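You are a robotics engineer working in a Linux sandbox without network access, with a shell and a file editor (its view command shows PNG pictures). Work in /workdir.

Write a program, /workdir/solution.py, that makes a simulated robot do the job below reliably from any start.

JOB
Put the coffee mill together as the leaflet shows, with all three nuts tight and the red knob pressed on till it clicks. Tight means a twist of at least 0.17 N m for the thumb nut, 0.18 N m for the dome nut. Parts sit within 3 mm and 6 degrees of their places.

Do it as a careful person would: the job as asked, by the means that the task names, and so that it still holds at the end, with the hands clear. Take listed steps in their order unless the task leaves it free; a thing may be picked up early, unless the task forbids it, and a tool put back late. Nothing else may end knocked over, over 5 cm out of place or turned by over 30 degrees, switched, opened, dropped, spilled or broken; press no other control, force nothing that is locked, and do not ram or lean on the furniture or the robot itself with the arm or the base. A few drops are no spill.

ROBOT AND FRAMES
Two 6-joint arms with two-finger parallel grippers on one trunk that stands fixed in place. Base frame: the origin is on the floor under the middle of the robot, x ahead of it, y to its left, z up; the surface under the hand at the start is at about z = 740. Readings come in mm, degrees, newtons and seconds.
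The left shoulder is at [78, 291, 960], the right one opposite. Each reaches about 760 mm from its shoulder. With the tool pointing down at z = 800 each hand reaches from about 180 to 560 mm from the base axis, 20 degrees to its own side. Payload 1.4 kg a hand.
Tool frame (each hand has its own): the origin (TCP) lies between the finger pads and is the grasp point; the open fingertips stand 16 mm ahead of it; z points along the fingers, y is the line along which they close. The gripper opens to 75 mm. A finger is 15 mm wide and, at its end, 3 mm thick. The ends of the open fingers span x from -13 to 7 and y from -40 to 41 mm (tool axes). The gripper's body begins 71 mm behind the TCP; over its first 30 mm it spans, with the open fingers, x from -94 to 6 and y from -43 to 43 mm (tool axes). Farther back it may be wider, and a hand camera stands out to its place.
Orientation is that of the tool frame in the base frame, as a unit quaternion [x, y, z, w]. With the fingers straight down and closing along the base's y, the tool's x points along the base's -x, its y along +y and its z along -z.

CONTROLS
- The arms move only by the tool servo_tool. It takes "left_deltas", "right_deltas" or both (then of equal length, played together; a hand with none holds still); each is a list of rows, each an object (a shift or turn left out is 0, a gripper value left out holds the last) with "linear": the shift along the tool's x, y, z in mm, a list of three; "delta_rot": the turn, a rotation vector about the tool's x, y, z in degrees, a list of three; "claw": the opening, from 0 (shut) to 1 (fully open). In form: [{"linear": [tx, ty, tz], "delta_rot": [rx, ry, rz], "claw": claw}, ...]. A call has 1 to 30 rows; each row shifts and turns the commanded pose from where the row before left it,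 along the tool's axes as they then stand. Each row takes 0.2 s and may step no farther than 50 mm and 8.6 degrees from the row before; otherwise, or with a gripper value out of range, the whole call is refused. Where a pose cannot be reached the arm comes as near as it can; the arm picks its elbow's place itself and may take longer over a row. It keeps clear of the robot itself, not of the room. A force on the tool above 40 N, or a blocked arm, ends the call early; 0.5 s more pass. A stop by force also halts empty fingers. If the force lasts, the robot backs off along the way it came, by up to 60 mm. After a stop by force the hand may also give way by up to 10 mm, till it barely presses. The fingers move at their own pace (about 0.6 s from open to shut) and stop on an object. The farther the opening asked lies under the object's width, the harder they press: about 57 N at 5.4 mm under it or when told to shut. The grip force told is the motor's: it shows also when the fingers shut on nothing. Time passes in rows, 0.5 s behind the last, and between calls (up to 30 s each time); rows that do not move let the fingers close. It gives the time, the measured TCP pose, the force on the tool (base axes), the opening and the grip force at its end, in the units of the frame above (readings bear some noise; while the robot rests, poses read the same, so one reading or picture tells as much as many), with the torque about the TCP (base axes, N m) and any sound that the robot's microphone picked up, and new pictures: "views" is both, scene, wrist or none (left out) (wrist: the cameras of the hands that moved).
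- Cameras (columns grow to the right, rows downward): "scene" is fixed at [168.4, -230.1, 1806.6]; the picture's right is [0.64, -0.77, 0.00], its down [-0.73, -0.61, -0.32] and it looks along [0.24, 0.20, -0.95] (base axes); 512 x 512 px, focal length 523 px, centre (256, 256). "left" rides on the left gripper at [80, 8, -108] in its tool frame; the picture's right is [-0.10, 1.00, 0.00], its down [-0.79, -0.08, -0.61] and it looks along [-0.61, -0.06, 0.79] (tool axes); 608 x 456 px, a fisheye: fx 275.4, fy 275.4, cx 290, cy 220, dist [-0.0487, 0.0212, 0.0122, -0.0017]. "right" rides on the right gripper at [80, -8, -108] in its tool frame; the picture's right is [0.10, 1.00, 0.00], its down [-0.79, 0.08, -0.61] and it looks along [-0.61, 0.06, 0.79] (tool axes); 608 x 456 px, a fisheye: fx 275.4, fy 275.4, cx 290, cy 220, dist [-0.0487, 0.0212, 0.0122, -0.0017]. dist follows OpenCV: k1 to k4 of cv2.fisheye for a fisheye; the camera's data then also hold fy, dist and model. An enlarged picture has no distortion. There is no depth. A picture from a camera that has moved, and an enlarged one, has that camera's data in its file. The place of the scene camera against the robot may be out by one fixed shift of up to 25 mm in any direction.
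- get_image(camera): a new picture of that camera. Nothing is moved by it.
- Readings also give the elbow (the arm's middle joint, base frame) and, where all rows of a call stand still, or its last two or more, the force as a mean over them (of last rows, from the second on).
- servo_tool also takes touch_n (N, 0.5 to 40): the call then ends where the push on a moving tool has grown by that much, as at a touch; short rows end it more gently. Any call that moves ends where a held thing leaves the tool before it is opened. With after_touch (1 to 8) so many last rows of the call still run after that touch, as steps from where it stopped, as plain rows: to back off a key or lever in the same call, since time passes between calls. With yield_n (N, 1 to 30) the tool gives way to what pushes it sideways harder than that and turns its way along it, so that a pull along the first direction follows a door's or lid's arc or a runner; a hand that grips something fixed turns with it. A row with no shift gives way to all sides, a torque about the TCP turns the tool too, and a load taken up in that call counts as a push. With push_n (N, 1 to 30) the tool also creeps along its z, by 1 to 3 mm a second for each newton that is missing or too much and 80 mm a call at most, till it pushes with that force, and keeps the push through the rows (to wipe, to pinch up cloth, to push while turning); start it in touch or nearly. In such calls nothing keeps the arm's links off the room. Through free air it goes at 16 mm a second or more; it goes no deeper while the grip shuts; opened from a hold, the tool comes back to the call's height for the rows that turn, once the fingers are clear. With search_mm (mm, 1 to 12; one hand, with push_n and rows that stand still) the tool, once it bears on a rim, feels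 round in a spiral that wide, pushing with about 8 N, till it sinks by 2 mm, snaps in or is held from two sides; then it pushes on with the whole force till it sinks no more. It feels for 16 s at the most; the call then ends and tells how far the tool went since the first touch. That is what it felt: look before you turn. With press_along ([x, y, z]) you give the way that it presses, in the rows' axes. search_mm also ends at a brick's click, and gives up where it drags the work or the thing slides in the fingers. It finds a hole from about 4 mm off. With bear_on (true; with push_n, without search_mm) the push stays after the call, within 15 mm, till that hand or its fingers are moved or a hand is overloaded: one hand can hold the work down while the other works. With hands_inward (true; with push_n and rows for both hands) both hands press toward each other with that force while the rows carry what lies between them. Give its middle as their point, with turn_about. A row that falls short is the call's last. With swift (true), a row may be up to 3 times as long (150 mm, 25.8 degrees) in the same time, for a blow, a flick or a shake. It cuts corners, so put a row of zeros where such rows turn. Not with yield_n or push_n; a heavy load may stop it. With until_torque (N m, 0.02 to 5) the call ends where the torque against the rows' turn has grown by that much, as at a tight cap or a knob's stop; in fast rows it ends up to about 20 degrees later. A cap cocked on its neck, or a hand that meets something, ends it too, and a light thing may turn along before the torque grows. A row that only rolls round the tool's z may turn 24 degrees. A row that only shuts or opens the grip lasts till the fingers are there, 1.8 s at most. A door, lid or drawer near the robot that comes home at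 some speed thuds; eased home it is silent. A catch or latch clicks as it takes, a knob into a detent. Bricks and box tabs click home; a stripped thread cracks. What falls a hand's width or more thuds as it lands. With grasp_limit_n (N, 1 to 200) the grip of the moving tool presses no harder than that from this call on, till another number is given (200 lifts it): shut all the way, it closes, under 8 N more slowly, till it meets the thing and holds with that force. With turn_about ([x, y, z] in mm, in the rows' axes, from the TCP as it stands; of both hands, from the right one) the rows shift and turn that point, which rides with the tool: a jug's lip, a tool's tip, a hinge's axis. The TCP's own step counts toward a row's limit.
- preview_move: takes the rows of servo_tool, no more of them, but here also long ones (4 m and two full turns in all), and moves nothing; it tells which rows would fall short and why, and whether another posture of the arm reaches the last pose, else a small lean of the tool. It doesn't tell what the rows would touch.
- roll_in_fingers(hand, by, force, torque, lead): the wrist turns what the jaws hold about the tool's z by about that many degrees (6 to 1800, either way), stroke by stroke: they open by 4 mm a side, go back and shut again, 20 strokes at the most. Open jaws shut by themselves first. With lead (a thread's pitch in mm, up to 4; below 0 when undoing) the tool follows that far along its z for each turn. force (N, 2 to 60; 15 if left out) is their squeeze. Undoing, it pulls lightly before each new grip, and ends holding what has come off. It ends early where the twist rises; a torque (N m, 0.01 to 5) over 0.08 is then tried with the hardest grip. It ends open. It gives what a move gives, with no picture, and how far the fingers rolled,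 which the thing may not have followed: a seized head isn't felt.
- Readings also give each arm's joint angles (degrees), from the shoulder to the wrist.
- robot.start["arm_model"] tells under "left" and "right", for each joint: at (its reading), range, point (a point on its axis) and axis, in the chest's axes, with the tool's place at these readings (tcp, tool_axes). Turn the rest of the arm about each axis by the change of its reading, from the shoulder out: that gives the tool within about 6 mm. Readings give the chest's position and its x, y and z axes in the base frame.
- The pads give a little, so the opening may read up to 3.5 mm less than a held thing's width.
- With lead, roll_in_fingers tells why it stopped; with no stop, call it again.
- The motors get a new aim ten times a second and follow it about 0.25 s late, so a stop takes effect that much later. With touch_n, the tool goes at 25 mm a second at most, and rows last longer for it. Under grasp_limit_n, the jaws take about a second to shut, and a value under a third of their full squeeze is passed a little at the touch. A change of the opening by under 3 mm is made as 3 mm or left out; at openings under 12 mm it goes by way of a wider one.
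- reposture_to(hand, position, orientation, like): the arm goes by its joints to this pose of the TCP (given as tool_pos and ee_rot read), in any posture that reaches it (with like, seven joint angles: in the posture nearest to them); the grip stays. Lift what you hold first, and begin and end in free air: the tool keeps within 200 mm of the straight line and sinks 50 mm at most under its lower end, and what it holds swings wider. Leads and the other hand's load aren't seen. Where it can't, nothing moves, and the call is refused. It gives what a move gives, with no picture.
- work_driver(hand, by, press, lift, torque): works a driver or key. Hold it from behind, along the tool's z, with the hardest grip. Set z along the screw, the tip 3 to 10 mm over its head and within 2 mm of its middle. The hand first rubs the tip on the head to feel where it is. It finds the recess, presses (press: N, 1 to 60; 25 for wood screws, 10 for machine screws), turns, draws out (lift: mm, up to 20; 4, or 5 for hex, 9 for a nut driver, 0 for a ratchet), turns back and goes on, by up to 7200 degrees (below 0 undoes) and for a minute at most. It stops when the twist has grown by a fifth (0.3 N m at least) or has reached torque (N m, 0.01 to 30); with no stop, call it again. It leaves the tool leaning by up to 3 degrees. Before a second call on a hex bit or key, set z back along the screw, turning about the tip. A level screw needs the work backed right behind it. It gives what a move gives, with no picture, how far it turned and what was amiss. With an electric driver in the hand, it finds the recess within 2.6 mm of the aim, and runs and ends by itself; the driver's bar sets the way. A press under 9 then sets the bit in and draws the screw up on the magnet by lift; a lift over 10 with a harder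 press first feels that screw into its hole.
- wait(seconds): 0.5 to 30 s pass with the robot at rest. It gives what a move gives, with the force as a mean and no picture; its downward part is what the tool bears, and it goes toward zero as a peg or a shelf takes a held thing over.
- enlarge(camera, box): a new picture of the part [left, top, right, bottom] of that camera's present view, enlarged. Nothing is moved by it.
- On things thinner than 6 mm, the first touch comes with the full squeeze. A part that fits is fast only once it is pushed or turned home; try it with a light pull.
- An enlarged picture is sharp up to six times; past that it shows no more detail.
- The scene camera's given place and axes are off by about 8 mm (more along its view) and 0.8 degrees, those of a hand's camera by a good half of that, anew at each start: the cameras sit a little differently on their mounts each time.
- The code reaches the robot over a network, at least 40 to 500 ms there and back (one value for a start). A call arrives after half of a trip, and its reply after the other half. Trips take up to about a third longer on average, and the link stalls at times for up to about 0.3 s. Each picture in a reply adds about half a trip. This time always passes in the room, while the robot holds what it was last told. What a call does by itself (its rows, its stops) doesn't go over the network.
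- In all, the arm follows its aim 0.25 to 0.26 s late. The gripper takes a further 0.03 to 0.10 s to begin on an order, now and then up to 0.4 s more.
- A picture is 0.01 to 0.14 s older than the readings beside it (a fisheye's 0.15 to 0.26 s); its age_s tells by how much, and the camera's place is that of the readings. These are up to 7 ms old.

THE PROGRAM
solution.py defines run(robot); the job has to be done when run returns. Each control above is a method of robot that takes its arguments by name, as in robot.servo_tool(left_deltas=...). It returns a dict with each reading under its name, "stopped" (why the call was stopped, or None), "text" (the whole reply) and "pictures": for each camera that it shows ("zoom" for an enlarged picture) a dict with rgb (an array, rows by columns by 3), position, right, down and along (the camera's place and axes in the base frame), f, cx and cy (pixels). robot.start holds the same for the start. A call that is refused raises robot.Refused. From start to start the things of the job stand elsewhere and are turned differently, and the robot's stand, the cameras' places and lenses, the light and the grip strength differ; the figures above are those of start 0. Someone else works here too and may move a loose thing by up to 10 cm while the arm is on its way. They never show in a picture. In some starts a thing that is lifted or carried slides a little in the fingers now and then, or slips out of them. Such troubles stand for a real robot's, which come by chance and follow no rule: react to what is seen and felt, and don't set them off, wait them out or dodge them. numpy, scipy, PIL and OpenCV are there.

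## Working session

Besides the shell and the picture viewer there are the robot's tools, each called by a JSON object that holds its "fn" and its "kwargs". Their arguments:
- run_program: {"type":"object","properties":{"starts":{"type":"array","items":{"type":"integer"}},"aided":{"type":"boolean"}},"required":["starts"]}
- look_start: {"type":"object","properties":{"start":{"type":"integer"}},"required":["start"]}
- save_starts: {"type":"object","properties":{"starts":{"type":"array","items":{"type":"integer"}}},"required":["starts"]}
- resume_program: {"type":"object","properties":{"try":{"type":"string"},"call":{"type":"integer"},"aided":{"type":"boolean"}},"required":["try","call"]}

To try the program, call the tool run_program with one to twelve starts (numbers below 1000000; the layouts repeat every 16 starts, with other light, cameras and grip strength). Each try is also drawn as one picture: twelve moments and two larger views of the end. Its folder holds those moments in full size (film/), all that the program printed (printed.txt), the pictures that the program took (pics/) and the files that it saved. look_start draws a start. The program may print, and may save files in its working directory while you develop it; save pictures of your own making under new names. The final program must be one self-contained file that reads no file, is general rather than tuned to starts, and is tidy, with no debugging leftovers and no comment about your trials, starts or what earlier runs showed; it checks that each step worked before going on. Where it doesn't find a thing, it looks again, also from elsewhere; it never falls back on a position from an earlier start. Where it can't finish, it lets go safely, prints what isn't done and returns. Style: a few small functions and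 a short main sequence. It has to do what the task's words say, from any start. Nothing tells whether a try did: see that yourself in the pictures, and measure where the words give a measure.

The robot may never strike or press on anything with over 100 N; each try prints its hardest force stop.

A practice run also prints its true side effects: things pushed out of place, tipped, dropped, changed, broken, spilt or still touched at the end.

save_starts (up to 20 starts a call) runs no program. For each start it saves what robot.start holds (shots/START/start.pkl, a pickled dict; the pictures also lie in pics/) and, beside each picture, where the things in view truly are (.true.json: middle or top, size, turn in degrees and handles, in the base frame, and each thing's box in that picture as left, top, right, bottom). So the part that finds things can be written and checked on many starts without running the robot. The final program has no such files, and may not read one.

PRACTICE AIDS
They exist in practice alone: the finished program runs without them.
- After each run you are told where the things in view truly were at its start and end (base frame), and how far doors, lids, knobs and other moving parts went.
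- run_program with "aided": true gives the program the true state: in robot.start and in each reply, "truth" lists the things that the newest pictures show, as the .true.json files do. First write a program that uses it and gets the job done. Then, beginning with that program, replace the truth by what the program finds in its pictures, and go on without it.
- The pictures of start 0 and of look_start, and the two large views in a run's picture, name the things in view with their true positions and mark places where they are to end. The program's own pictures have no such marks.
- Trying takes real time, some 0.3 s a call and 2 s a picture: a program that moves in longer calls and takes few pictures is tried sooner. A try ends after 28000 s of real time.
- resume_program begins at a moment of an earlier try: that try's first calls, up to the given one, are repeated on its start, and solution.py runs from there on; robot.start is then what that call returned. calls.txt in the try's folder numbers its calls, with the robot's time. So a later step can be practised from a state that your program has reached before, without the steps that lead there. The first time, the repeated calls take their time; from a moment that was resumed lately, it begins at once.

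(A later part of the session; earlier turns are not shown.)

```bash
cd /workdir; cat src/k_screwing.py src/m_crank.py src/z_main.py
```

```text
# ---------------------------------------------------------------- screwing

STUDS = ((48, 48), (-48, -48))
PITCHES, LEAD_INS = {"thumb nut": 0.8, "dome nut": 1.0}, {"thumb nut": 2.5, "dome nut": 1.2}
SNUG, TIGHT = 0.15, 0.25  # twists as they are read, with the wrist's own friction in them


def stroke(side, case, stud):
    """By how many degrees an upright hand can turn a thumb nut, between the hopper and its wrist's limit."""
    out = apply(case, (*stud, 0))[:2] - shoulder(side)[:2]
    aside = abs(wrap(heading(case[:2, :2] @ stud) - heading(out)))
    return min(120, 173 - aside) * (230 < norm(out) < 440)


def threaded(nut):
    """Tells whether a nut was last seen on its thread."""
    return nut.mounted() and nut.seat.miss()[2] < nut.seat.entries[0] - LEAD_INS[nut.kind]


class Screwing:
    """Turns a nut with an upright hand, stroke by stroke."""

    def __init__(self, bench, nut, arm, place):
        """Brings the nut over its thread, or the fingers round it if it is on that."""
        def usable(grip):
            return grip.arm is arm and slant(grip.pose) < 4

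        self.bench, self.nut, self.arm, self.width, self.fitting = bench, nut, arm, GRIPS[nut.kind][0][2], None
        if threaded(nut):
            nut.put(nut.seat.pose(nut.seat.miss()[2]), bench.case)
            pairs = rated(bench, nut, nut.pose, filter(usable, grips(bench, nut, nut.pose)))
            if not pairs:
                raise Failed(f"no grip serves for the {nut.kind}")
            approach(bench, nut, pairs[0][1])
            self.grip = pairs[0][1].pose
        else:
            self.fitting = Fitting(bench, nut, ROUND, place, usable)
            self.grip = inv(nut.local)
        self.seat, self.height, self.angle, self.ends = nut.seat, max(0, nut.seat.miss()[2]), 0, []

    def hand(self, angle, height):
        return self.seat.pose(height, yaw=angle) @ self.grip

    def free_angles(self, way):
        """The angles with room for the hand, as far as it can turn one way."""
        skin = gripper(self.width + 10).skin
        for angle in range(0, 50 * way, way):
            hand = self.hand(angle, 0)
            spare = min(leeway(self.arm.solve(hand)), self.bench.room(apply(hand, skin[skin[:, 2] < 5]), [self.nut]))
            if spare < 1.5:
                break
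            if spare > 6:
                yield angle

    def turn_to(self, angle, height, pace=15, **options):
        angles = np.linspace(self.angle, angle, int(abs(angle - self.angle) / pace) + 2)[1:]
        self.angle = angle
        self.arm.follow([self.arm.solve(self.hand(a, height)) for a in angles], swift=pace > 8, **options)

    def turn_back(self):
        self.turn_to(self.ends[0], self.height, 16, width=self.width + 10)

    def turn_on(self, angle, pace, **options):
        """Turns the gripped nut to an angle; gives the twist that is felt, or None if the fingers slip off."""
        self.height = max(0, self.height - PITCHES[self.nut.kind] * (self.angle - angle) / 360)
        try:
            self.turn_to(angle, self.height, pace, **options)
        except Slipped:
            self.angle -= self.arm.way(self.hand(angle, self.height), (0, 0, 0), 1)[5]
            log("slipped off", self.angle, self.arm.width)
            return None
        log("stroke" if options else "firm", self.arm.reply[self.arm.side + "_ft_torque"][2], self.arm.width, self.arm.way(self.hand(self.angle, self.height), (0, 0, 0), 1))
        return self.arm.reply[self.arm.side + "_ft_torque"][2]

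    def see_nut(self):
        """Measures where the mill is and how high the nut stands over its seat."""
        self.arm.resync()
        view = self.arm.look(self.nut.middle(), 85)
        self.seat.find(view)
        others = self.bench.solids([self.nut])
        pose, found = best(fit([view], self.nut.shape, self.seat.pose(height), within((0.5, 0.5, 3), 0.3), 1, others)
                           for height in np.arange(0, self.height + 3, 1.5))
        log("nut", self.nut, view, pose, found, others, untwist(inv(self.seat.pose()) @ pose))
        if found < 0.3:
            raise Lost(self.nut, "is not on its thread")
        if found > 0.5:
            self.height = max(0, (inv(self.seat.pose()) @ pose)[2, 3])
        self.nut.put(self.seat.pose(self.height), self.bench.case)

    def start(self):
        """Presses the nut on and turns it till the thread has it."""
        entry, lead_in = self.seat.entries[0], LEAD_INS[self.nut.kind]
        for _ in range(3):
            self.turn_to(self.ends[0], entry + 4)
            self.seat.local, self.ends, self.angle = self.seat.local @ turn(z=self.angle), self.ends - self.angle, 0
            self.fitting.aim(entry + 3, 0.6)
            self.grip = inv(self.nut.local)
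            self.fitting.lower(entry - lead_in - 3.5, entry - lead_in)
            before = self.seat.miss()[2]
            self.turn_to(self.ends[1], entry - lead_in - 5, 7)
            self.height = self.seat.miss()[2]
            log("started", self.seat.miss())
            if self.height < max(entry - lead_in, min(entry - lead_in + 1.2, before - 0.5)):
                return self.nut.put(self.seat.pose(self.height), self.bench.case)
            self.arm.move(self.hand(self.angle, entry + 4))
        raise Failed(f"the {self.nut.kind} does not take")

    def run_down(self):
        """Turns the nut with a light grip till it begins to resist or must be down."""
        self.turn_back()
        self.see_nut()
        per_stroke, before = PITCHES[self.nut.kind] * (self.ends[0] - self.ends[1]) / 360, 0
        for count in range(1, int(1.2 * self.height / per_stroke) + 3):
            felt = self.turn_on(self.ends[1], 15, width=self.width - 2.5)
            self.turn_back()
            if felt is None or felt + before > SNUG * 2:
                return
            if count % 4 == 0:
                self.see_nut()
            before = felt

    def tighten(self):
        """Turns the nut slowly with the firmest grip till it keeps resisting."""
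        felt = [0] * 16
        for _ in range(16):
            self.see_nut()
            self.arm.settle(self.hand(self.angle, self.height), 1)
            self.arm.jaws(0)
            if self.arm.width < self.width - 8:
                raise Lost(self.nut, "was missed by the fingers")
            last = 0
            while last is not None and self.angle > self.ends[1] + 8:
                last = self.turn_on(max(self.angle - 15, self.ends[1]), 5)
                felt.append(TIGHT + 0.05 if last is None else min(last, TIGHT + 0.1))
                if np.mean(felt[-4:]) > TIGHT or np.mean(felt[-16:]) > SNUG + 0.03:
                    return
            self.turn_back()
        raise Failed(f"the {self.nut.kind} does not get tight")

    def finish(self):
        """Screws the nut down tight and leaves it."""
        self.seat.find(self.arm.look(self.nut.middle(), 85))
        angles = [*self.free_angles(5), *self.free_angles(-5)] or [0]
        self.ends = np.array([max(angles), min(angles)])
        log("ends", self.ends)
        if self.ends[0] - self.ends[1] < 20:
            raise Failed(f"there is no room to turn the {self.nut.kind}")
        if self.fitting:
            self.start()
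        self.run_down()
        self.tighten()
        self.turn_to(self.angle, self.height, width=self.width + 10)
        self.see_nut()
        self.arm.move(above(self.arm.pose, 30))
        if self.height > 4.5:
            raise Failed(f"the {self.nut.kind} is not down")


def screw_thumb_nut(bench, nut):
    bench.named("hopper")[0].seat.watch(3)
    taken = [other.local[:2, 3] for other in bench.fitted("thumb nut")]
    stud = min((stud for stud in STUDS if all(norm(place - stud) > 9 for place in taken)),
               key=lambda stud: norm(apply(bench.case.pose, (*stud, 0)) - nut.middle()))
    arm = max(bench.arms, key=lambda arm: stroke(arm.side, bench.case.pose, stud))
    Screwing(bench, nut, arm, stud).finish()
# ---------------------------------------------------------------- the crank, its nut and its knob

SWEEP = Shape().turned((32, 190), (112, 258), (130, 298), (130, 420), outline=False)


def see_square(bench, spindle):
    """Finds how the spindle's square end is turned."""
    view = bench.watch(apply(spindle.pose, (0, 0, 80)), 45, bench.carried(bench.case))
    see_mill(bench, view)
    see_spindle(bench, view)
    others = bench.solids([spindle]) + spindle.solids()
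    pose, found = best(fit([view], SQUARE, spindle.pose @ turn(z=yaw), within(0.3, (0.1, 0.1, 1)), 0.3, others)
                       for yaw in range(0, 90, 3))
    log("square", Thing("square", spindle.pose, SQUARE), view, pose, found, others)
    spindle.put(spindle.pose @ turn(z=heading((inv(spindle.pose) @ pose)[:3, 0])), bench.case)


def mount_crank(bench, crank):
    """Sets the crank on the spindle's tip, and tries it a little turned either way till it takes the square."""
    if seated(crank):
        return
    if crank.carrier is None:
        see_square(bench, bench.named("spindle")[0])
    fitting = Fitting(bench, crank, range(0, 360, 90), usable=lambda grip: grip.width > 20 and slant(grip.pose) < 35)
    fitting.enter(fitting.seat.entries[0])
    first = fitting.seat.local
    for yaw in (0, 5, -5, 10, -10, 15, -15, 22, -22):
        fitting.arm.move(fitting.hand(13))
        fitting.seat.local = first @ turn(z=yaw)
        fitting.arm.move(fitting.hand(13), 1.5)
        if fitting.lower(-2, 2.5, (0.8,)):
            break
    else:
        raise Failed("the crank does not take the square")
    fitting.leave()
    if not seated(crank):
        raise Failed("the crank is not on its seat")


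def crank_at(bench, angle):
    """The crank's pose when it points so far from the case's x."""
    crank = bench.named("crank")[0]
    return bench.case.pose @ turn(z=angle - heading(crank.local[:3, 0])) @ crank.local


def watch_crank(bench):
    """Looks where the crank points, from the case's x."""
    crank = bench.named("crank")[0]
    view = bench.watch(apply(crank.pose, (20, 0, -20)), 120, bench.carried(bench.case))
    see_mill(bench, view)
    if not see_crank(bench, view, 180):
        raise Failed("the crank is not to be seen")
    return heading(crank.local[:3, 0])


def forks(bench, arms, yaws, tilts):
    """The ways of putting two fingers round the crank's end, or round the knob on it."""
    height, width = (27, 27) if bench.carried(bench.named("crank")[0]) else (1, 20)
    return [Grip(arm, pinching((82, 0, height + tilt / 30), yaw, tilt) @ shift(z=tilt / 8 * np.cos(np.radians(2 * yaw))), width)
            for arm, yaw, tilt in product(arms, yaws, tilts)]


def fork(bench, grip):
    """Puts two fingers round the crank's end, with a little play."""
    arm, crank = grip.arm, bench.named("crank")[0]
    arm.jaws(grip.opening + 8)
    bench.travel(arm, above(crank.pose @ grip.pose, 40))
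    arm.resync()
    view = arm.look(apply(crank.pose, (40, 0, -20)), 120)
    see_mill(bench, view)
    see_crank(bench, view)
    arm.move(above(crank.pose @ grip.pose, 40), 3)
    arm.move(crank.pose @ grip.pose, 1.5)
    arm.jaws(grip.width + 2)


def unfork(arm):
    arm.busy = False
    arm.jaws(arm.width + SPARE + 6)
    arm.move(above(arm.pose, 40))


def lead_round(grip, poses):
    """Leads the crank through these poses; that it rattles between the fingers does no harm."""
    for k in range(1, len(poses), 6):
        with suppress(Slipped):
            grip.arm.follow([grip.arm.solve(pose @ grip.pose) for pose in poses[k:k + 6]])
    with suppress(Slipped):
        grip.arm.settle(poses[-1] @ grip.pose, 0.8)


def turn_crank(bench, wanted, tolerance):
    """Leads the crank round till it points the wanted way."""
    crank = bench.named("crank")[0]
    turning = [crank, *bench.carried(crank)]
    for _ in range(6):
        angle = watch_crank(bench)
        by = wrap(wanted - angle)
        log("crank", angle, by)
        if abs(by) < tolerance:
            return
        options = [(share * min(grip.ease(bench, crank_at(bench, angle + by * part), hover(crank), turning)
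                                for part in (0, share / 2, share)) ** 0.3, share, grip)
                   for share in (1, 0.6, 0.3) for grip in forks(bench, bench.arms, (0, 30, -30, 180, 150, 210), (0, 20, 40))]
        worth, share, grip = max(options, key=lambda option: option[0])
        if worth == 0:
            raise Failed("no hand gets to the crank")
        fork(bench, grip)
        lead_round(grip, [crank_at(bench, step) for step in np.linspace(angle, angle + by * share, int(abs(by * share) / 5) + 2)])
        crank.put(crank_at(bench, angle + by * share), bench.case)
        unfork(grip.arm)
    raise Failed("the crank does not point the right way")


def steadying(bench, arm):
    """Where the crank should point for this hand to hold it, clear of the one that turns the nut, and the grip."""
    crank, now, options = bench.named("crank")[0], watch_crank(bench), []
    sweep = Thing("sweep", bench.case.pose, SWEEP)
    for by, grip in product(range(-180, 180, 12), forks(bench, [arm], (180, 165, 150, 195), (60, 70, 80))):
        pose = crank_at(bench, now + by)
        ease = grip.ease(bench, pose, hover(crank), [crank]) / (1 - slant(grip.pose) / 100)
        if ease > 0:
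            room = min(sweep.gap(apply(above(pose @ grip.pose, up), gripper(grip.opening).skin)) for up in (0, 20))
            options.append((ease + min(room, 10) / 30 - abs(by) / 1000 - 0.2 * (by != 0), now + by, grip))
    if not options:
        raise Failed("no hand gets to the crank")
    log("steadying", max(options, key=lambda option: option[0])[:2], now)
    return max(options, key=lambda option: option[0])[1:]


def screw_dome_nut(bench, nut):
    """One hand holds the crank while the other turns the nut."""
    arm = min(bench.arms, key=lambda arm: norm(bench.case.pose[:2, 3] - shoulder(arm.side)[:2]))
    angle, grip = steadying(bench, bench.other(arm))
    if abs(wrap(angle - heading(bench.named("crank")[0].local[:3, 0]))) > 5:
        turn_crank(bench, angle, 5)
    screwing = Screwing(bench, nut, arm, (0, 0))
    arm.busy = True
    fork(bench, grip)
    arm.busy, grip.arm.busy = False, True
    screwing.finish()
    bench.park(arm)
    unfork(grip.arm)


def press_knob(bench, knob):
    """Presses on the knob with the fingertips, harder and harder, till it clicks."""
    tips = [Grip(arm, pinching((0, 0, 35.5), yaw, tilt), 7 - SPARE) for arm, yaw, tilt in product(bench.arms, ROUND, (0, 10, 20))]
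    pairs = rated(bench, knob, knob.pose, tips)
    if not pairs:
        raise Failed("no hand gets to the knob")
    arm, on_top = pairs[0][1].arm, pairs[0][1].pose
    approach(bench, knob, pairs[0][1])
    try:
        for force in range(6, 31 if bench.mishaps else 27, 4):
            if not arm.clicks:
                arm.load = ((0, 0, 16), -force)
                arm.move(knob.seat.pose() @ on_top)
                log("press", force, untwist(inv(knob.seat.pose()) @ arm.pose @ inv(on_top)), arm.reply[arm.side + "_contact_force"], arm.clicks)
    finally:
        arm.load = NO_LOAD
    arm.move(above(arm.pose, 30))


def mount_knob(bench, knob):
    if not knob.mounted():
        turn_crank(bench, 0, 3)
        fitting = Fitting(bench, knob, ROUND, (82, 0), lambda grip: slant(grip.pose) < 30)
        for arm in bench.arms:
            arm.clicks = 0
        fitting.enter(fitting.seat.entries[0])
        fitting.slide(3)
        fitting.leave()
    if not any(arm.clicks for arm in bench.arms):
        press_knob(bench, knob)
    knob.seat.watch(8)
    if not (any(arm.clicks for arm in bench.arms) and seated(knob)):
        raise Failed("the knob did not click home")
# ---------------------------------------------------------------- the job

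def withdraw(bench, arm):
    """Takes a hand back from its work, with the part that it still holds."""
    arm.busy = False
    arm.resync()
    for thing in bench.carried(arm):
        if thing is bench.case or arm.width < 3:
            thing.put(thing.pose)
            thing.astray, arm.load = True, NO_LOAD
    if not bench.carried(arm):
        arm.jaws(min(OPEN, arm.width + SPARE))
    if arm.haven is not None:
        haven, arm.haven = arm.haven, None
        arm.shunned.append(arm.bound_for)
        arm.move(haven)


def free_hands(bench):
    for arm in bench.arms:
        withdraw(bench, arm)
    for part in [part for arm in bench.arms for part in bench.carried(arm)]:
        carry(bench, part, shifting(bench, part))


def on_mill(part, enough):
    """Looks from two sides whether a part that was on its way to its seat has come to rest there."""
    for aside in (0, 40) if part.seat else ():
        with suppress(Lost):
            part.seat.watch(part.seat.clear, enough, aside)
            part.astray = False
            return True
    return False


def recover(bench):
    """After a mishap: frees the hands, and finds the case and whatever has gone astray."""
    free_hands(bench)
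    find_case(bench)
    gone = [part for part in bench.things if part.astray and part.kind in KIT and not part.fitted and not on_mill(part, 0.6)]
    for part in gone:
        bench.things.remove(part)
        bench.last_seen = part.middle()
    if missing(bench) - {"block"}:
        survey(bench, bench.last_seen)
    bench.things += [part for part in gone if part.kind in missing(bench) and on_mill(part, 0.42)]


def next_part(bench, kind):
    """The part of a kind that is to be fitted next: one that is on the mill already, or else the nearest."""
    parts = [part for part in bench.named(kind) if not part.fitted]
    if not parts:
        raise Failed(f"the {kind} was not found")
    return min(parts, key=lambda part: part.pose[0, 3] * (part.carrier is None))


def persist(bench, work):
    """Does a piece of work, putting things in order and trying again after a mishap."""
    for bench.mishaps in range(7):
        try:
            if bench.mishaps:
                recover(bench)
            return work()
        except (Failed, ValueError) as mishap:
            print(f"Held up: {mishap}.")
            log("mishap", mishap)
    raise Failed("it went wrong too often")


def assemble(bench, kind, step):
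    part = next_part(bench, kind)
    step(bench, part)
    part.fitted = True


def mount_spindle(bench, spindle):
    if spindle.carrier is None:
        stand_case(bench, False)
        shut_drawer(bench, bench.named("drawer")[0])
    mount(bench, spindle)


def mount_bush(bench, bush):
    bench.named("hopper")[0].seat.watch(3)
    mount(bench, bush)


def last_touches(bench):
    turn_crank(bench, 0, 1.2)
    shut_drawer(bench, bench.named("drawer")[0])


STEPS = (
    ("drawer", insert_drawer),
    ("spindle", mount_spindle),
    ("ring burr", lambda bench, ring: mount(bench, ring, (0, 180))),
    ("hopper", lambda bench, hopper: mount(bench, hopper, (45, 225))),
    ("thumb nut", screw_thumb_nut),
    ("thumb nut", screw_thumb_nut),
    ("bush", mount_bush),
    ("lid", mount),
    ("collar", mount),
    ("crank", mount_crank),
    ("dome nut", screw_dome_nut),
    ("knob", mount_knob),
)


def leave_off(bench):
    """Sets down whatever is still held, and takes the hands clear."""
    for work in [lambda: free_hands(bench)] + [lambda arm=arm: bench.park(arm) for arm in bench.arms]:
        for _ in range(3):
            with suppress(Failed, ValueError):
                work()
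                break


def run(robot):
    arms, bench = [Arm(robot, side) for side in SIDES], None
    to_do = [kind for kind, _ in STEPS] + ["last check"]
    try:
        bench = Bench(arms, calibrate(arms))
        persist(bench, lambda: survey(bench))
        for kind, step in STEPS:
            persist(bench, lambda: assemble(bench, kind, step))
            log("done", kind, bench)
            to_do.pop(0)
        persist(bench, lambda: last_touches(bench))
        print("The mill is together.")
    except Failed as mishap:
        print(f"Stopped, as {mishap}. Not done: {', '.join(to_do)}.")
    if bench:
        leave_off(bench)
```

```bash
cd /workdir; cat src/i_handling.py
```

```text
# ---------------------------------------------------------------- taking hold and letting go

ROUND, ALONG, ACROSS = range(0, 360, 15), (0, 180), (90, 270)
# kind: where it is pinched, how far the fingertips go past that, its width there, the hand's headings on it
GRIPS = {
    "case": [((0, y, 96), 4, 45, ALONG) for y in (-44.3, 44.3)] + [((x, 0, 96), 4, 45, ACROSS) for x in (-44.3, 44.3)],
    "drawer": [((x, -3.8, 38), 8, 8, ALONG) for x in (-20, 20)] + [((x, 48, 31), 8, 5, ACROSS) for x in (-40.6, 40.6)]
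    + [((0, 103, 31), 8, 5, ALONG)],
    "spindle": [((0, 0, 63), 5, 10, ROUND), ((0, 0, 46), 6, 10, ()), ((0, 0, 80), 4, 10, ())],
    "ring burr": [((0, 0, 18), 3.5, 42, ROUND)],
    "hopper": [((0, 0, 40), 7, 66, ROUND)], "thumb nut": [((0, 0, 8.7), 4.7, 24, ROUND)],
    "bush": [((0, 0, 19), 6, 21, ROUND)], "lid": [((0, 0, 9.5), 4, 30, ROUND)],
    "collar": [((0, 0, 4.5), 3, 34, ROUND)],
    "crank": [((0, 0, 6), 4, 22, (0, 160, 180, 200))] + [((x, 0, 4), 3, 12, ALONG) for x in (30, 58)]
    + [((82, 0, 18), 7, 6, range(0, 360, 30))],
    "dome nut": [((0, 0, 5), 3.5, 26, ROUND)], "knob": [((0, 0, 27), 9, 27, ROUND)],
}
WEIGHTS = {"case": 8.5, "drawer": 1.0, "hopper": 0.7, "spindle": 0.5, "crank": 0.4}
TILTS = (0, 8, 16, 24, 32, 40, 48, -8, -16, -24, -32)
TIPPING_TILTS = (-36, -30, -24, 42, 48, 54)
SPARE, SPINDLE_TIP, EASY = 14, 192, 0.35


class Lost(Failed):
    """A part is not where it should be."""

    def __init__(self, part, why):
        super().__init__(f"the {part.kind} {why}")
        part.astray = True


def pinching(place, yaw, tilt):
    """The tool pose whose fingertips reach down to a place."""
    forward_by = np.clip(tilt / 10, -3.5, 3.5)
    corner = (6.5 - abs(forward_by)) * abs(np.sin(np.radians(tilt)))
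    return above(pointing(place, yaw, tilt) @ shift(-forward_by, 0, -16), corner)


def upright(pose):
    return lean(pose) < 20


def slant(hand):
    """How far the fingers are from pointing down."""
    return 180 - lean(hand)


def hover(part):
    """The way up from a part to where the fingers are clear of it and of the spindle."""
    on_spindle = part.mounted() and norm(part.local[:2, 3]) < 20
    return np.array([0, 0, 70 if part.kind == "spindle" else max(40, (SPINDLE_TIP + 12 - part.local[2, 3]) * on_spindle)])


def opening_for(kind, width):
    """How wide the fingers are on their way to a part; the spindle topples at a touch."""
    return min(OPEN, width + SPARE * (2.2 if kind == "spindle" else 1))


class Grip:
    """A hand's pose on a part."""

    def __init__(self, arm, pose, width, kind=None):
        self.arm, self.pose, self.width, self.opening = arm, pose, width, opening_for(kind, width)

    def ease(self, bench, pose, way, but):
        """How well the open hand gets to the part at a pose, coming along a way; at 0 it can't."""
        hands = [frame(way * share) @ pose @ self.pose for share in (0, 0.4, 1)]
        if any(leeway(inverse(self.arm.side, above(hand, -15))) < -10 for hand in hands[::2]):
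            return 0
        skin = gripper(self.opening).skin
        height = apply(hands[0], skin)[:, 2] - MAT - np.where(skin[:, 2] < -20, 6, -4)
        if height.min() < 0:
            return 0
        postures = [self.arm.solve(hand) for hand in hands[::2]]
        spare = min(map(leeway, postures)) - 2
        if spare < 0:
            return 0
        room = min([bench.room(apply(hand, skin), but) for hand in hands]
                   + [self.arm.off_trunk(joints, self.opening) for joints in postures]) - 2
        failures = sum(norm(untwist(inv(shunned) @ hands[-1])) < 25 for shunned in self.arm.shunned)
        return np.clip(min(spare / 12, room / 6, height.min() / 4), 0, 1) ** 0.5 * (1 - slant(hands[0]) / 100) / (1 + failures)

    def sight(self, bench, pose, way, but):
        """Less than 1 if something would stand between the camera and the part, on the way or at the end."""
        hand = pose @ self.pose
        eye = apply(hand, self.arm.mount[:3, 3])
        clear = [bench.room(np.linspace(eye + back, hand[:3, 3], 14)[2:-2], but) > 0 for back in (way, 0)]
        return np.where(clear, 1, (0.4, 0.6)).prod()


def grips(bench, part, pose, tilts=TILTS):
    """The grips that a part's own shape leaves free when it lies at a pose."""
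    floor = apply(pose, part.shape.skin)[:, 2].min() + 1.5
    for site, depth, width, yaws in GRIPS[part.kind]:
        place = apply(pose, site) - (0, 0, depth)
        place[2] = max(place[2], floor)
        along, yaws = (pose[:3, 0], yaws) if abs(pose[2, 2]) > 0.7 else (pose[:3, 2], ALONG)
        skin = gripper(opening_for(part.kind, width)).skin
        for yaw, tilt in product(yaws, tilts):
            hand = inv(pose) @ pinching(place, heading(along) + yaw, tilt)
            if part.kind == "case" or gap(apply(hand, skin[skin[:, 2] > -60]), part.shape.solids) > 1:
                yield from (Grip(arm, hand, width, part.kind) for arm in bench.arms)


def rated(bench, part, pose, candidates):
    """The grips that serve at a pose, the easiest first."""
    setting = (bench, pose, hover(part), [part, *bench.carried(part)])
    pairs = [(ease * grip.sight(*setting), grip) for grip in candidates if (ease := grip.ease(*setting)) > 0]
    return sorted(pairs, key=lambda pair: -pair[0])


def choose(bench, part, pairs, goals, way, least=0):
    """The best of the rated grips that also serves at one of the goals, and that goal."""
    def worth(grip, goal):
        roll = wrap(heading((goal @ grip.pose)[:3, 1]) - 90 - bearing(grip.arm, goal[:3, 3]))
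        return grip.ease(bench, goal, way, [part, *bench.carried(part)]) * (1 - abs(roll) / 2000)

    plan = None
    for ease, grip in pairs if goals else ():
        if ease > least:
            there, goal = max(((worth(grip, goal), goal) for goal in goals), key=lambda option: option[0])
            if there > least:
                least, plan, grip.worth = 1.05 * min(ease, there), (grip, goal), (round(ease, 2), round(there, 2))
    return plan


def free_places(bench, part, toward):
    """Places on the mat with room for a part, those handy for the arms and near a point first."""
    taken = footprint([thing.skin() for thing in bench.things if thing not in (part, bench.trunk)]) | bench.reserved
    room = depth_of(~taken & bench.inside(0) & (GRID[..., 0] > bench.trunk.pose[0, 3] + 170)) - LOOKS[part.kind][0]
    reach = np.minimum(*(norm(GRID[..., :2] - shoulder(side)[:2], axis=2) for side in SIDES))
    cost = (0.2 * norm(GRID[..., :2] - toward[:2], axis=2) + 2 * (45 - room).clip(0) + 1.5 * (reach - 400).clip(0)
            + 1.5 * (270 - reach).clip(0) + (250 - GRID[..., 0]).clip(0) + 999 * (room < 12))
    for _ in range(16):
        place = GRID.reshape(-1, 3)[cost.argmin()] - (0, 0, 3)
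        cost[norm(GRID - place, axis=2) < 35] = np.inf
        yield place


def placings(bench, part, stance, place):
    """The poses with this stance over a place in which a part touches nothing."""
    stance = frame(-apply(stance, part.centre)) @ stance
    stance = shift(z=-apply(stance, part.shape.skin)[:, 2].min()) @ stance
    poses = [frame(place, (0, 0, yaw)) @ stance for yaw in range(0, 360, 20)]
    clouds = (apply(pose, part.shape.skin) for pose in poses)
    return [pose for pose, points in zip(poses, clouds)
            if bench.room(points, [part]) > 12 and not bench.reserved[cells(points)].any()]


def level(pose):
    """The pose with its small lean taken out."""
    return frame(pose[:3, 3], (0, 0, heading(pose[:3, 0]))) if upright(pose) else pose


def at_rest(part, pose):
    """The pose into which a part settles on the mat from this one."""
    tip = min(np.abs(LOOKS[part.kind][2]) - lean(pose), key=abs)
    pose = about(apply(pose, part.centre), unit(np.cross((0, 0, 1), pose[:3, 2])) * tip) @ pose
    return above(pose, MAT - apply(pose, part.shape.skin)[:, 2].min())


def shiftings(bench, part, toward, least=0):
    """Plans to set a part down elsewhere, as it lies."""
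    if part.carrier in bench.arms:
        pairs = [(1, Grip(part.carrier, inv(part.local), round(part.carrier.width), part.kind))]
    else:
        pairs = rated(bench, part, part.pose, grips(bench, part, part.pose))
    for place in free_places(bench, part, toward) if pairs else ():
        goals = placings(bench, part, at_rest(part, part.pose), place)
        while plan := choose(bench, part, pairs, goals, hover(part), least):
            yield plan
            goals = [goal for goal in goals if norm(untwist(inv(goal) @ plan[1])[3:]) > 30
                     and (part.kind in PERIODS or not upright(goal))]


def shifting(bench, part):
    """A plan to set a part down on free ground nearby."""
    return next(shiftings(bench, part, part.middle()), None)


def righting(bench, part, pose):
    """A plan to tip a part from a pose toward upright: from upside down onto its side, from there onto its foot."""
    wanted = 0 if lean(pose) < 135 else 90
    pairs = rated(bench, part, pose, grips(bench, part, pose, TIPPING_TILTS))
    for place, short, (ease, grip) in product(islice(free_places(bench, part, pose[:3, 3]), 3), (0, 9, 18), pairs[:8]):
        tipped = (frame(turn=(pose @ grip.pose)[:3, 1] * way * (lean(pose) - wanted - short)) @ pose for way in (1, -1))
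        for stance in (stance for stance in tipped if abs(lean(stance) - wanted) < 20):
            if plan := choose(bench, part, [(ease, grip)], placings(bench, part, stance, place), hover(part), 0.1):
                return plan


def see_mill(bench, view, but=None):
    """Takes the mill to be where this picture shows it."""
    parts = [part for part in bench.fitted("spindle", "hopper") if part is not but][-1:]
    mill, others = Shape().add(CASE), bench.solids([bench.case, *parts])
    for part in parts:
        mill.add(part.shape, part.local)
    pose, found = refit(view, mill, bench.case.pose, within(4, (0.7, 0.7, 3)), 10, others)
    if found < 0.6:
        pose, found = best([(pose, found), see_case(view, bench.case.pose, others, mill)])
    log("refit", Thing("mill", bench.case.pose, mill), view, pose, found, others)
    if found < 0.45:
        raise Lost(bench.case, "is not where it was")
    bench.case.put(pose)


def see_held(bench, view, part):
    """Measures how a part sits in the fingers, where it may have slid or turned; tells whether it was seen."""
    arm, others = part.carrier, bench.solids([part])
    if arm.width < 3:
        raise Lost(part, "has left the fingers")
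    pose, found = refit(view, part.shape, part.pose, within(2, (1.5, 1.5, 3)), 8, others)
    if found < 0.8:
        slips = [arm.pose @ frame((0, 0, z), (0, pitch, roll)) @ part.local
                 for z, pitch, roll in product((-3, 0, 3, 6, 10), range(-24, 25, 8), (-10, 0, 10))]
        slipped, score = seek(view, part.shape, slips, 10, within(3, 3), others, 6, 1.2)
        log("slipped", part, view, slipped, score, others)
        if score > found + 0.08:
            pose, found = slipped, score
    log("refit", part, view, pose, found, others)
    if found > 0.4:
        part.seen_at(pose)
    return found > 0.4


def locate(bench, arm, part, reach):
    """Looks at a part before the fingers and notes where it lies."""
    if part.mounted():
        return part.seat.see(arm.look(part.middle(), part.reach + 60), 3)
    view, others = arm.look(part.middle(), part.reach + reach + 8), bench.solids([part, *bench.named("kerb"), *bench.named("leaflet")])
    if part is bench.case:
        return see_mill(bench, view)
    height = 1.5 + slant(arm.pose) / 16
    pose, found = fit_lying(view, part.shape, part.pose, reach, others, height)
    if found < 0.8:
        pose, found = best([(pose, found), refit(view, part.shape, part.pose, lying(part.pose, height), reach, others)])
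    if part.kind == "ring burr":
        spins = (pose @ turn(z=yaw) for yaw in range(-90, 90, 6))
        pose, found = best(fit([view], part.shape, spin, lying(spin, height), 1, others) for spin in spins)
    log("locate", part, view, pose, found, others)
    if found + likeness(view, part.kind, pose, others) > 0.5:
        part.seen_at(pose)
    elif likeness(view, part.kind, part.pose, others) > -1:
        raise Lost(part, "is not where it was")


def approach(bench, part, grip):
    """Brings the open fingers round a part."""
    arm, clear = grip.arm, hover(part)[2]

    def hand(height):
        return above(part.pose @ grip.pose, height)

    arm.jaws(grip.opening)
    bench.travel(arm, hand(clear))
    arm.resync()
    locate(bench, arm, part, 12)
    arm.move(hand(clear), 2.5)
    arm.move(hand(3), 6)
    locate(bench, arm, part, 5)
    arm.settle(hand(0), 1.2)


def take(bench, part, grip):
    """Takes hold of a part."""
    arm = grip.arm
    approach(bench, part, grip)
    arm.jaws(0)
    log("shut", part.kind, arm.width, untwist(inv(part.pose @ grip.pose) @ arm.pose))
    if not grip.width - 6 < arm.width < grip.width + 3:
        arm.jaws(grip.opening)
        raise Lost(part, "was missed by the fingers")
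    part.put(part.pose, arm)
    arm.load = (apply(part.local, part.centre), WEIGHTS.get(part.kind, 0))


def pick_up(bench, part, grip):
    arm, height = grip.arm, hover(part)[2] if part.mounted() else 20
    take(bench, part, grip)
    arm.move(above(arm.pose, height))
    see_held(bench, arm.look(part.middle(), part.reach + 15), part)


def let_go(arm, part, way, carrier=None):
    pose, arm.load = part.pose, NO_LOAD
    arm.relax()
    arm.jaws(opening_for(part.kind, arm.width))
    part.put(pose, carrier)
    arm.move(frame(way) @ arm.pose)


def set_down(bench, part, goal):
    """Stands a held part on the mat."""
    arm, part.seat = part.carrier, None
    bench.travel(arm, above(goal @ inv(part.local), 25))
    see_held(bench, arm.look(part.middle(), part.reach + 15), part)
    arm.move(above(goal @ inv(part.local), 4))
    arm.settle(above(goal @ inv(part.local), 4), 1.5, part.local[:3, 3], (0.3, 0.3, 0.7, 1, 1, 0.1))
    arm.move(above(goal @ inv(part.local), -2))
    let_go(arm, part, hover(part))
    part.put(at_rest(part, goal))
    locate(bench, arm, part, 12)


def make_room(bench, part):
    """Moves the nearest neighbour of a part that no grip serves for."""
    for neighbour in sorted(bench.loose(), key=lambda thing: norm(thing.middle() - part.middle())):
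        if neighbour is not part and neighbour.gap(part.skin()) < 40:
            if plan := shifting(bench, neighbour):
                return carry(bench, neighbour, plan)


def carry(bench, part, plan):
    """Picks a part up, unless it is held, and sets it down as planned."""
    if plan is None:
        if part.carrier is None:
            make_room(bench, part)
            raise Lost(part, "lies where no grip serves")
        raise Failed(f"there is no place to set the {part.kind} down")
    grip, goal = plan
    log("carry", part.kind, grip.arm.side, slant(part.pose @ grip.pose), slant(goal @ grip.pose), goal[:3, 3], lean(goal))
    if part.carrier is not grip.arm:
        pick_up(bench, part, grip)
    set_down(bench, part, goal)


def fetch(bench, part, goals, way, usable):
    """Picks a part up by a grip that serves at one of the goals, shifting or righting it first if need be."""
    def onward(pose, least):
        pairs = rated(bench, part, pose, filter(usable, grips(bench, part, pose, TILTS if upright(pose) else TIPPING_TILTS)))
        return choose(bench, part, pairs, goals, way, least) or not upright(pose) and righting(bench, part, pose)

    def next_move(least):
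        detours = islice(shiftings(bench, part, goals[0][:3, 3], least), 24)
        return onward(part.pose, least) or next((plan for plan in detours if onward(plan[1], least)), None)

    for count in range(5):
        plan = count == 0 and next_move(EASY) or next_move(0) or next(shiftings(bench, part, goals[0][:3, 3]), None)
        if plan and any(plan[1] is goal for goal in goals):
            log("fetch", part.kind, plan[0].arm.side, slant(part.pose @ plan[0].pose), plan[0].worth)
            pick_up(bench, part, plan[0])
            return plan[1]
        carry(bench, part, plan)
    raise Failed(f"the {part.kind} can't be got hold of the right way")
```

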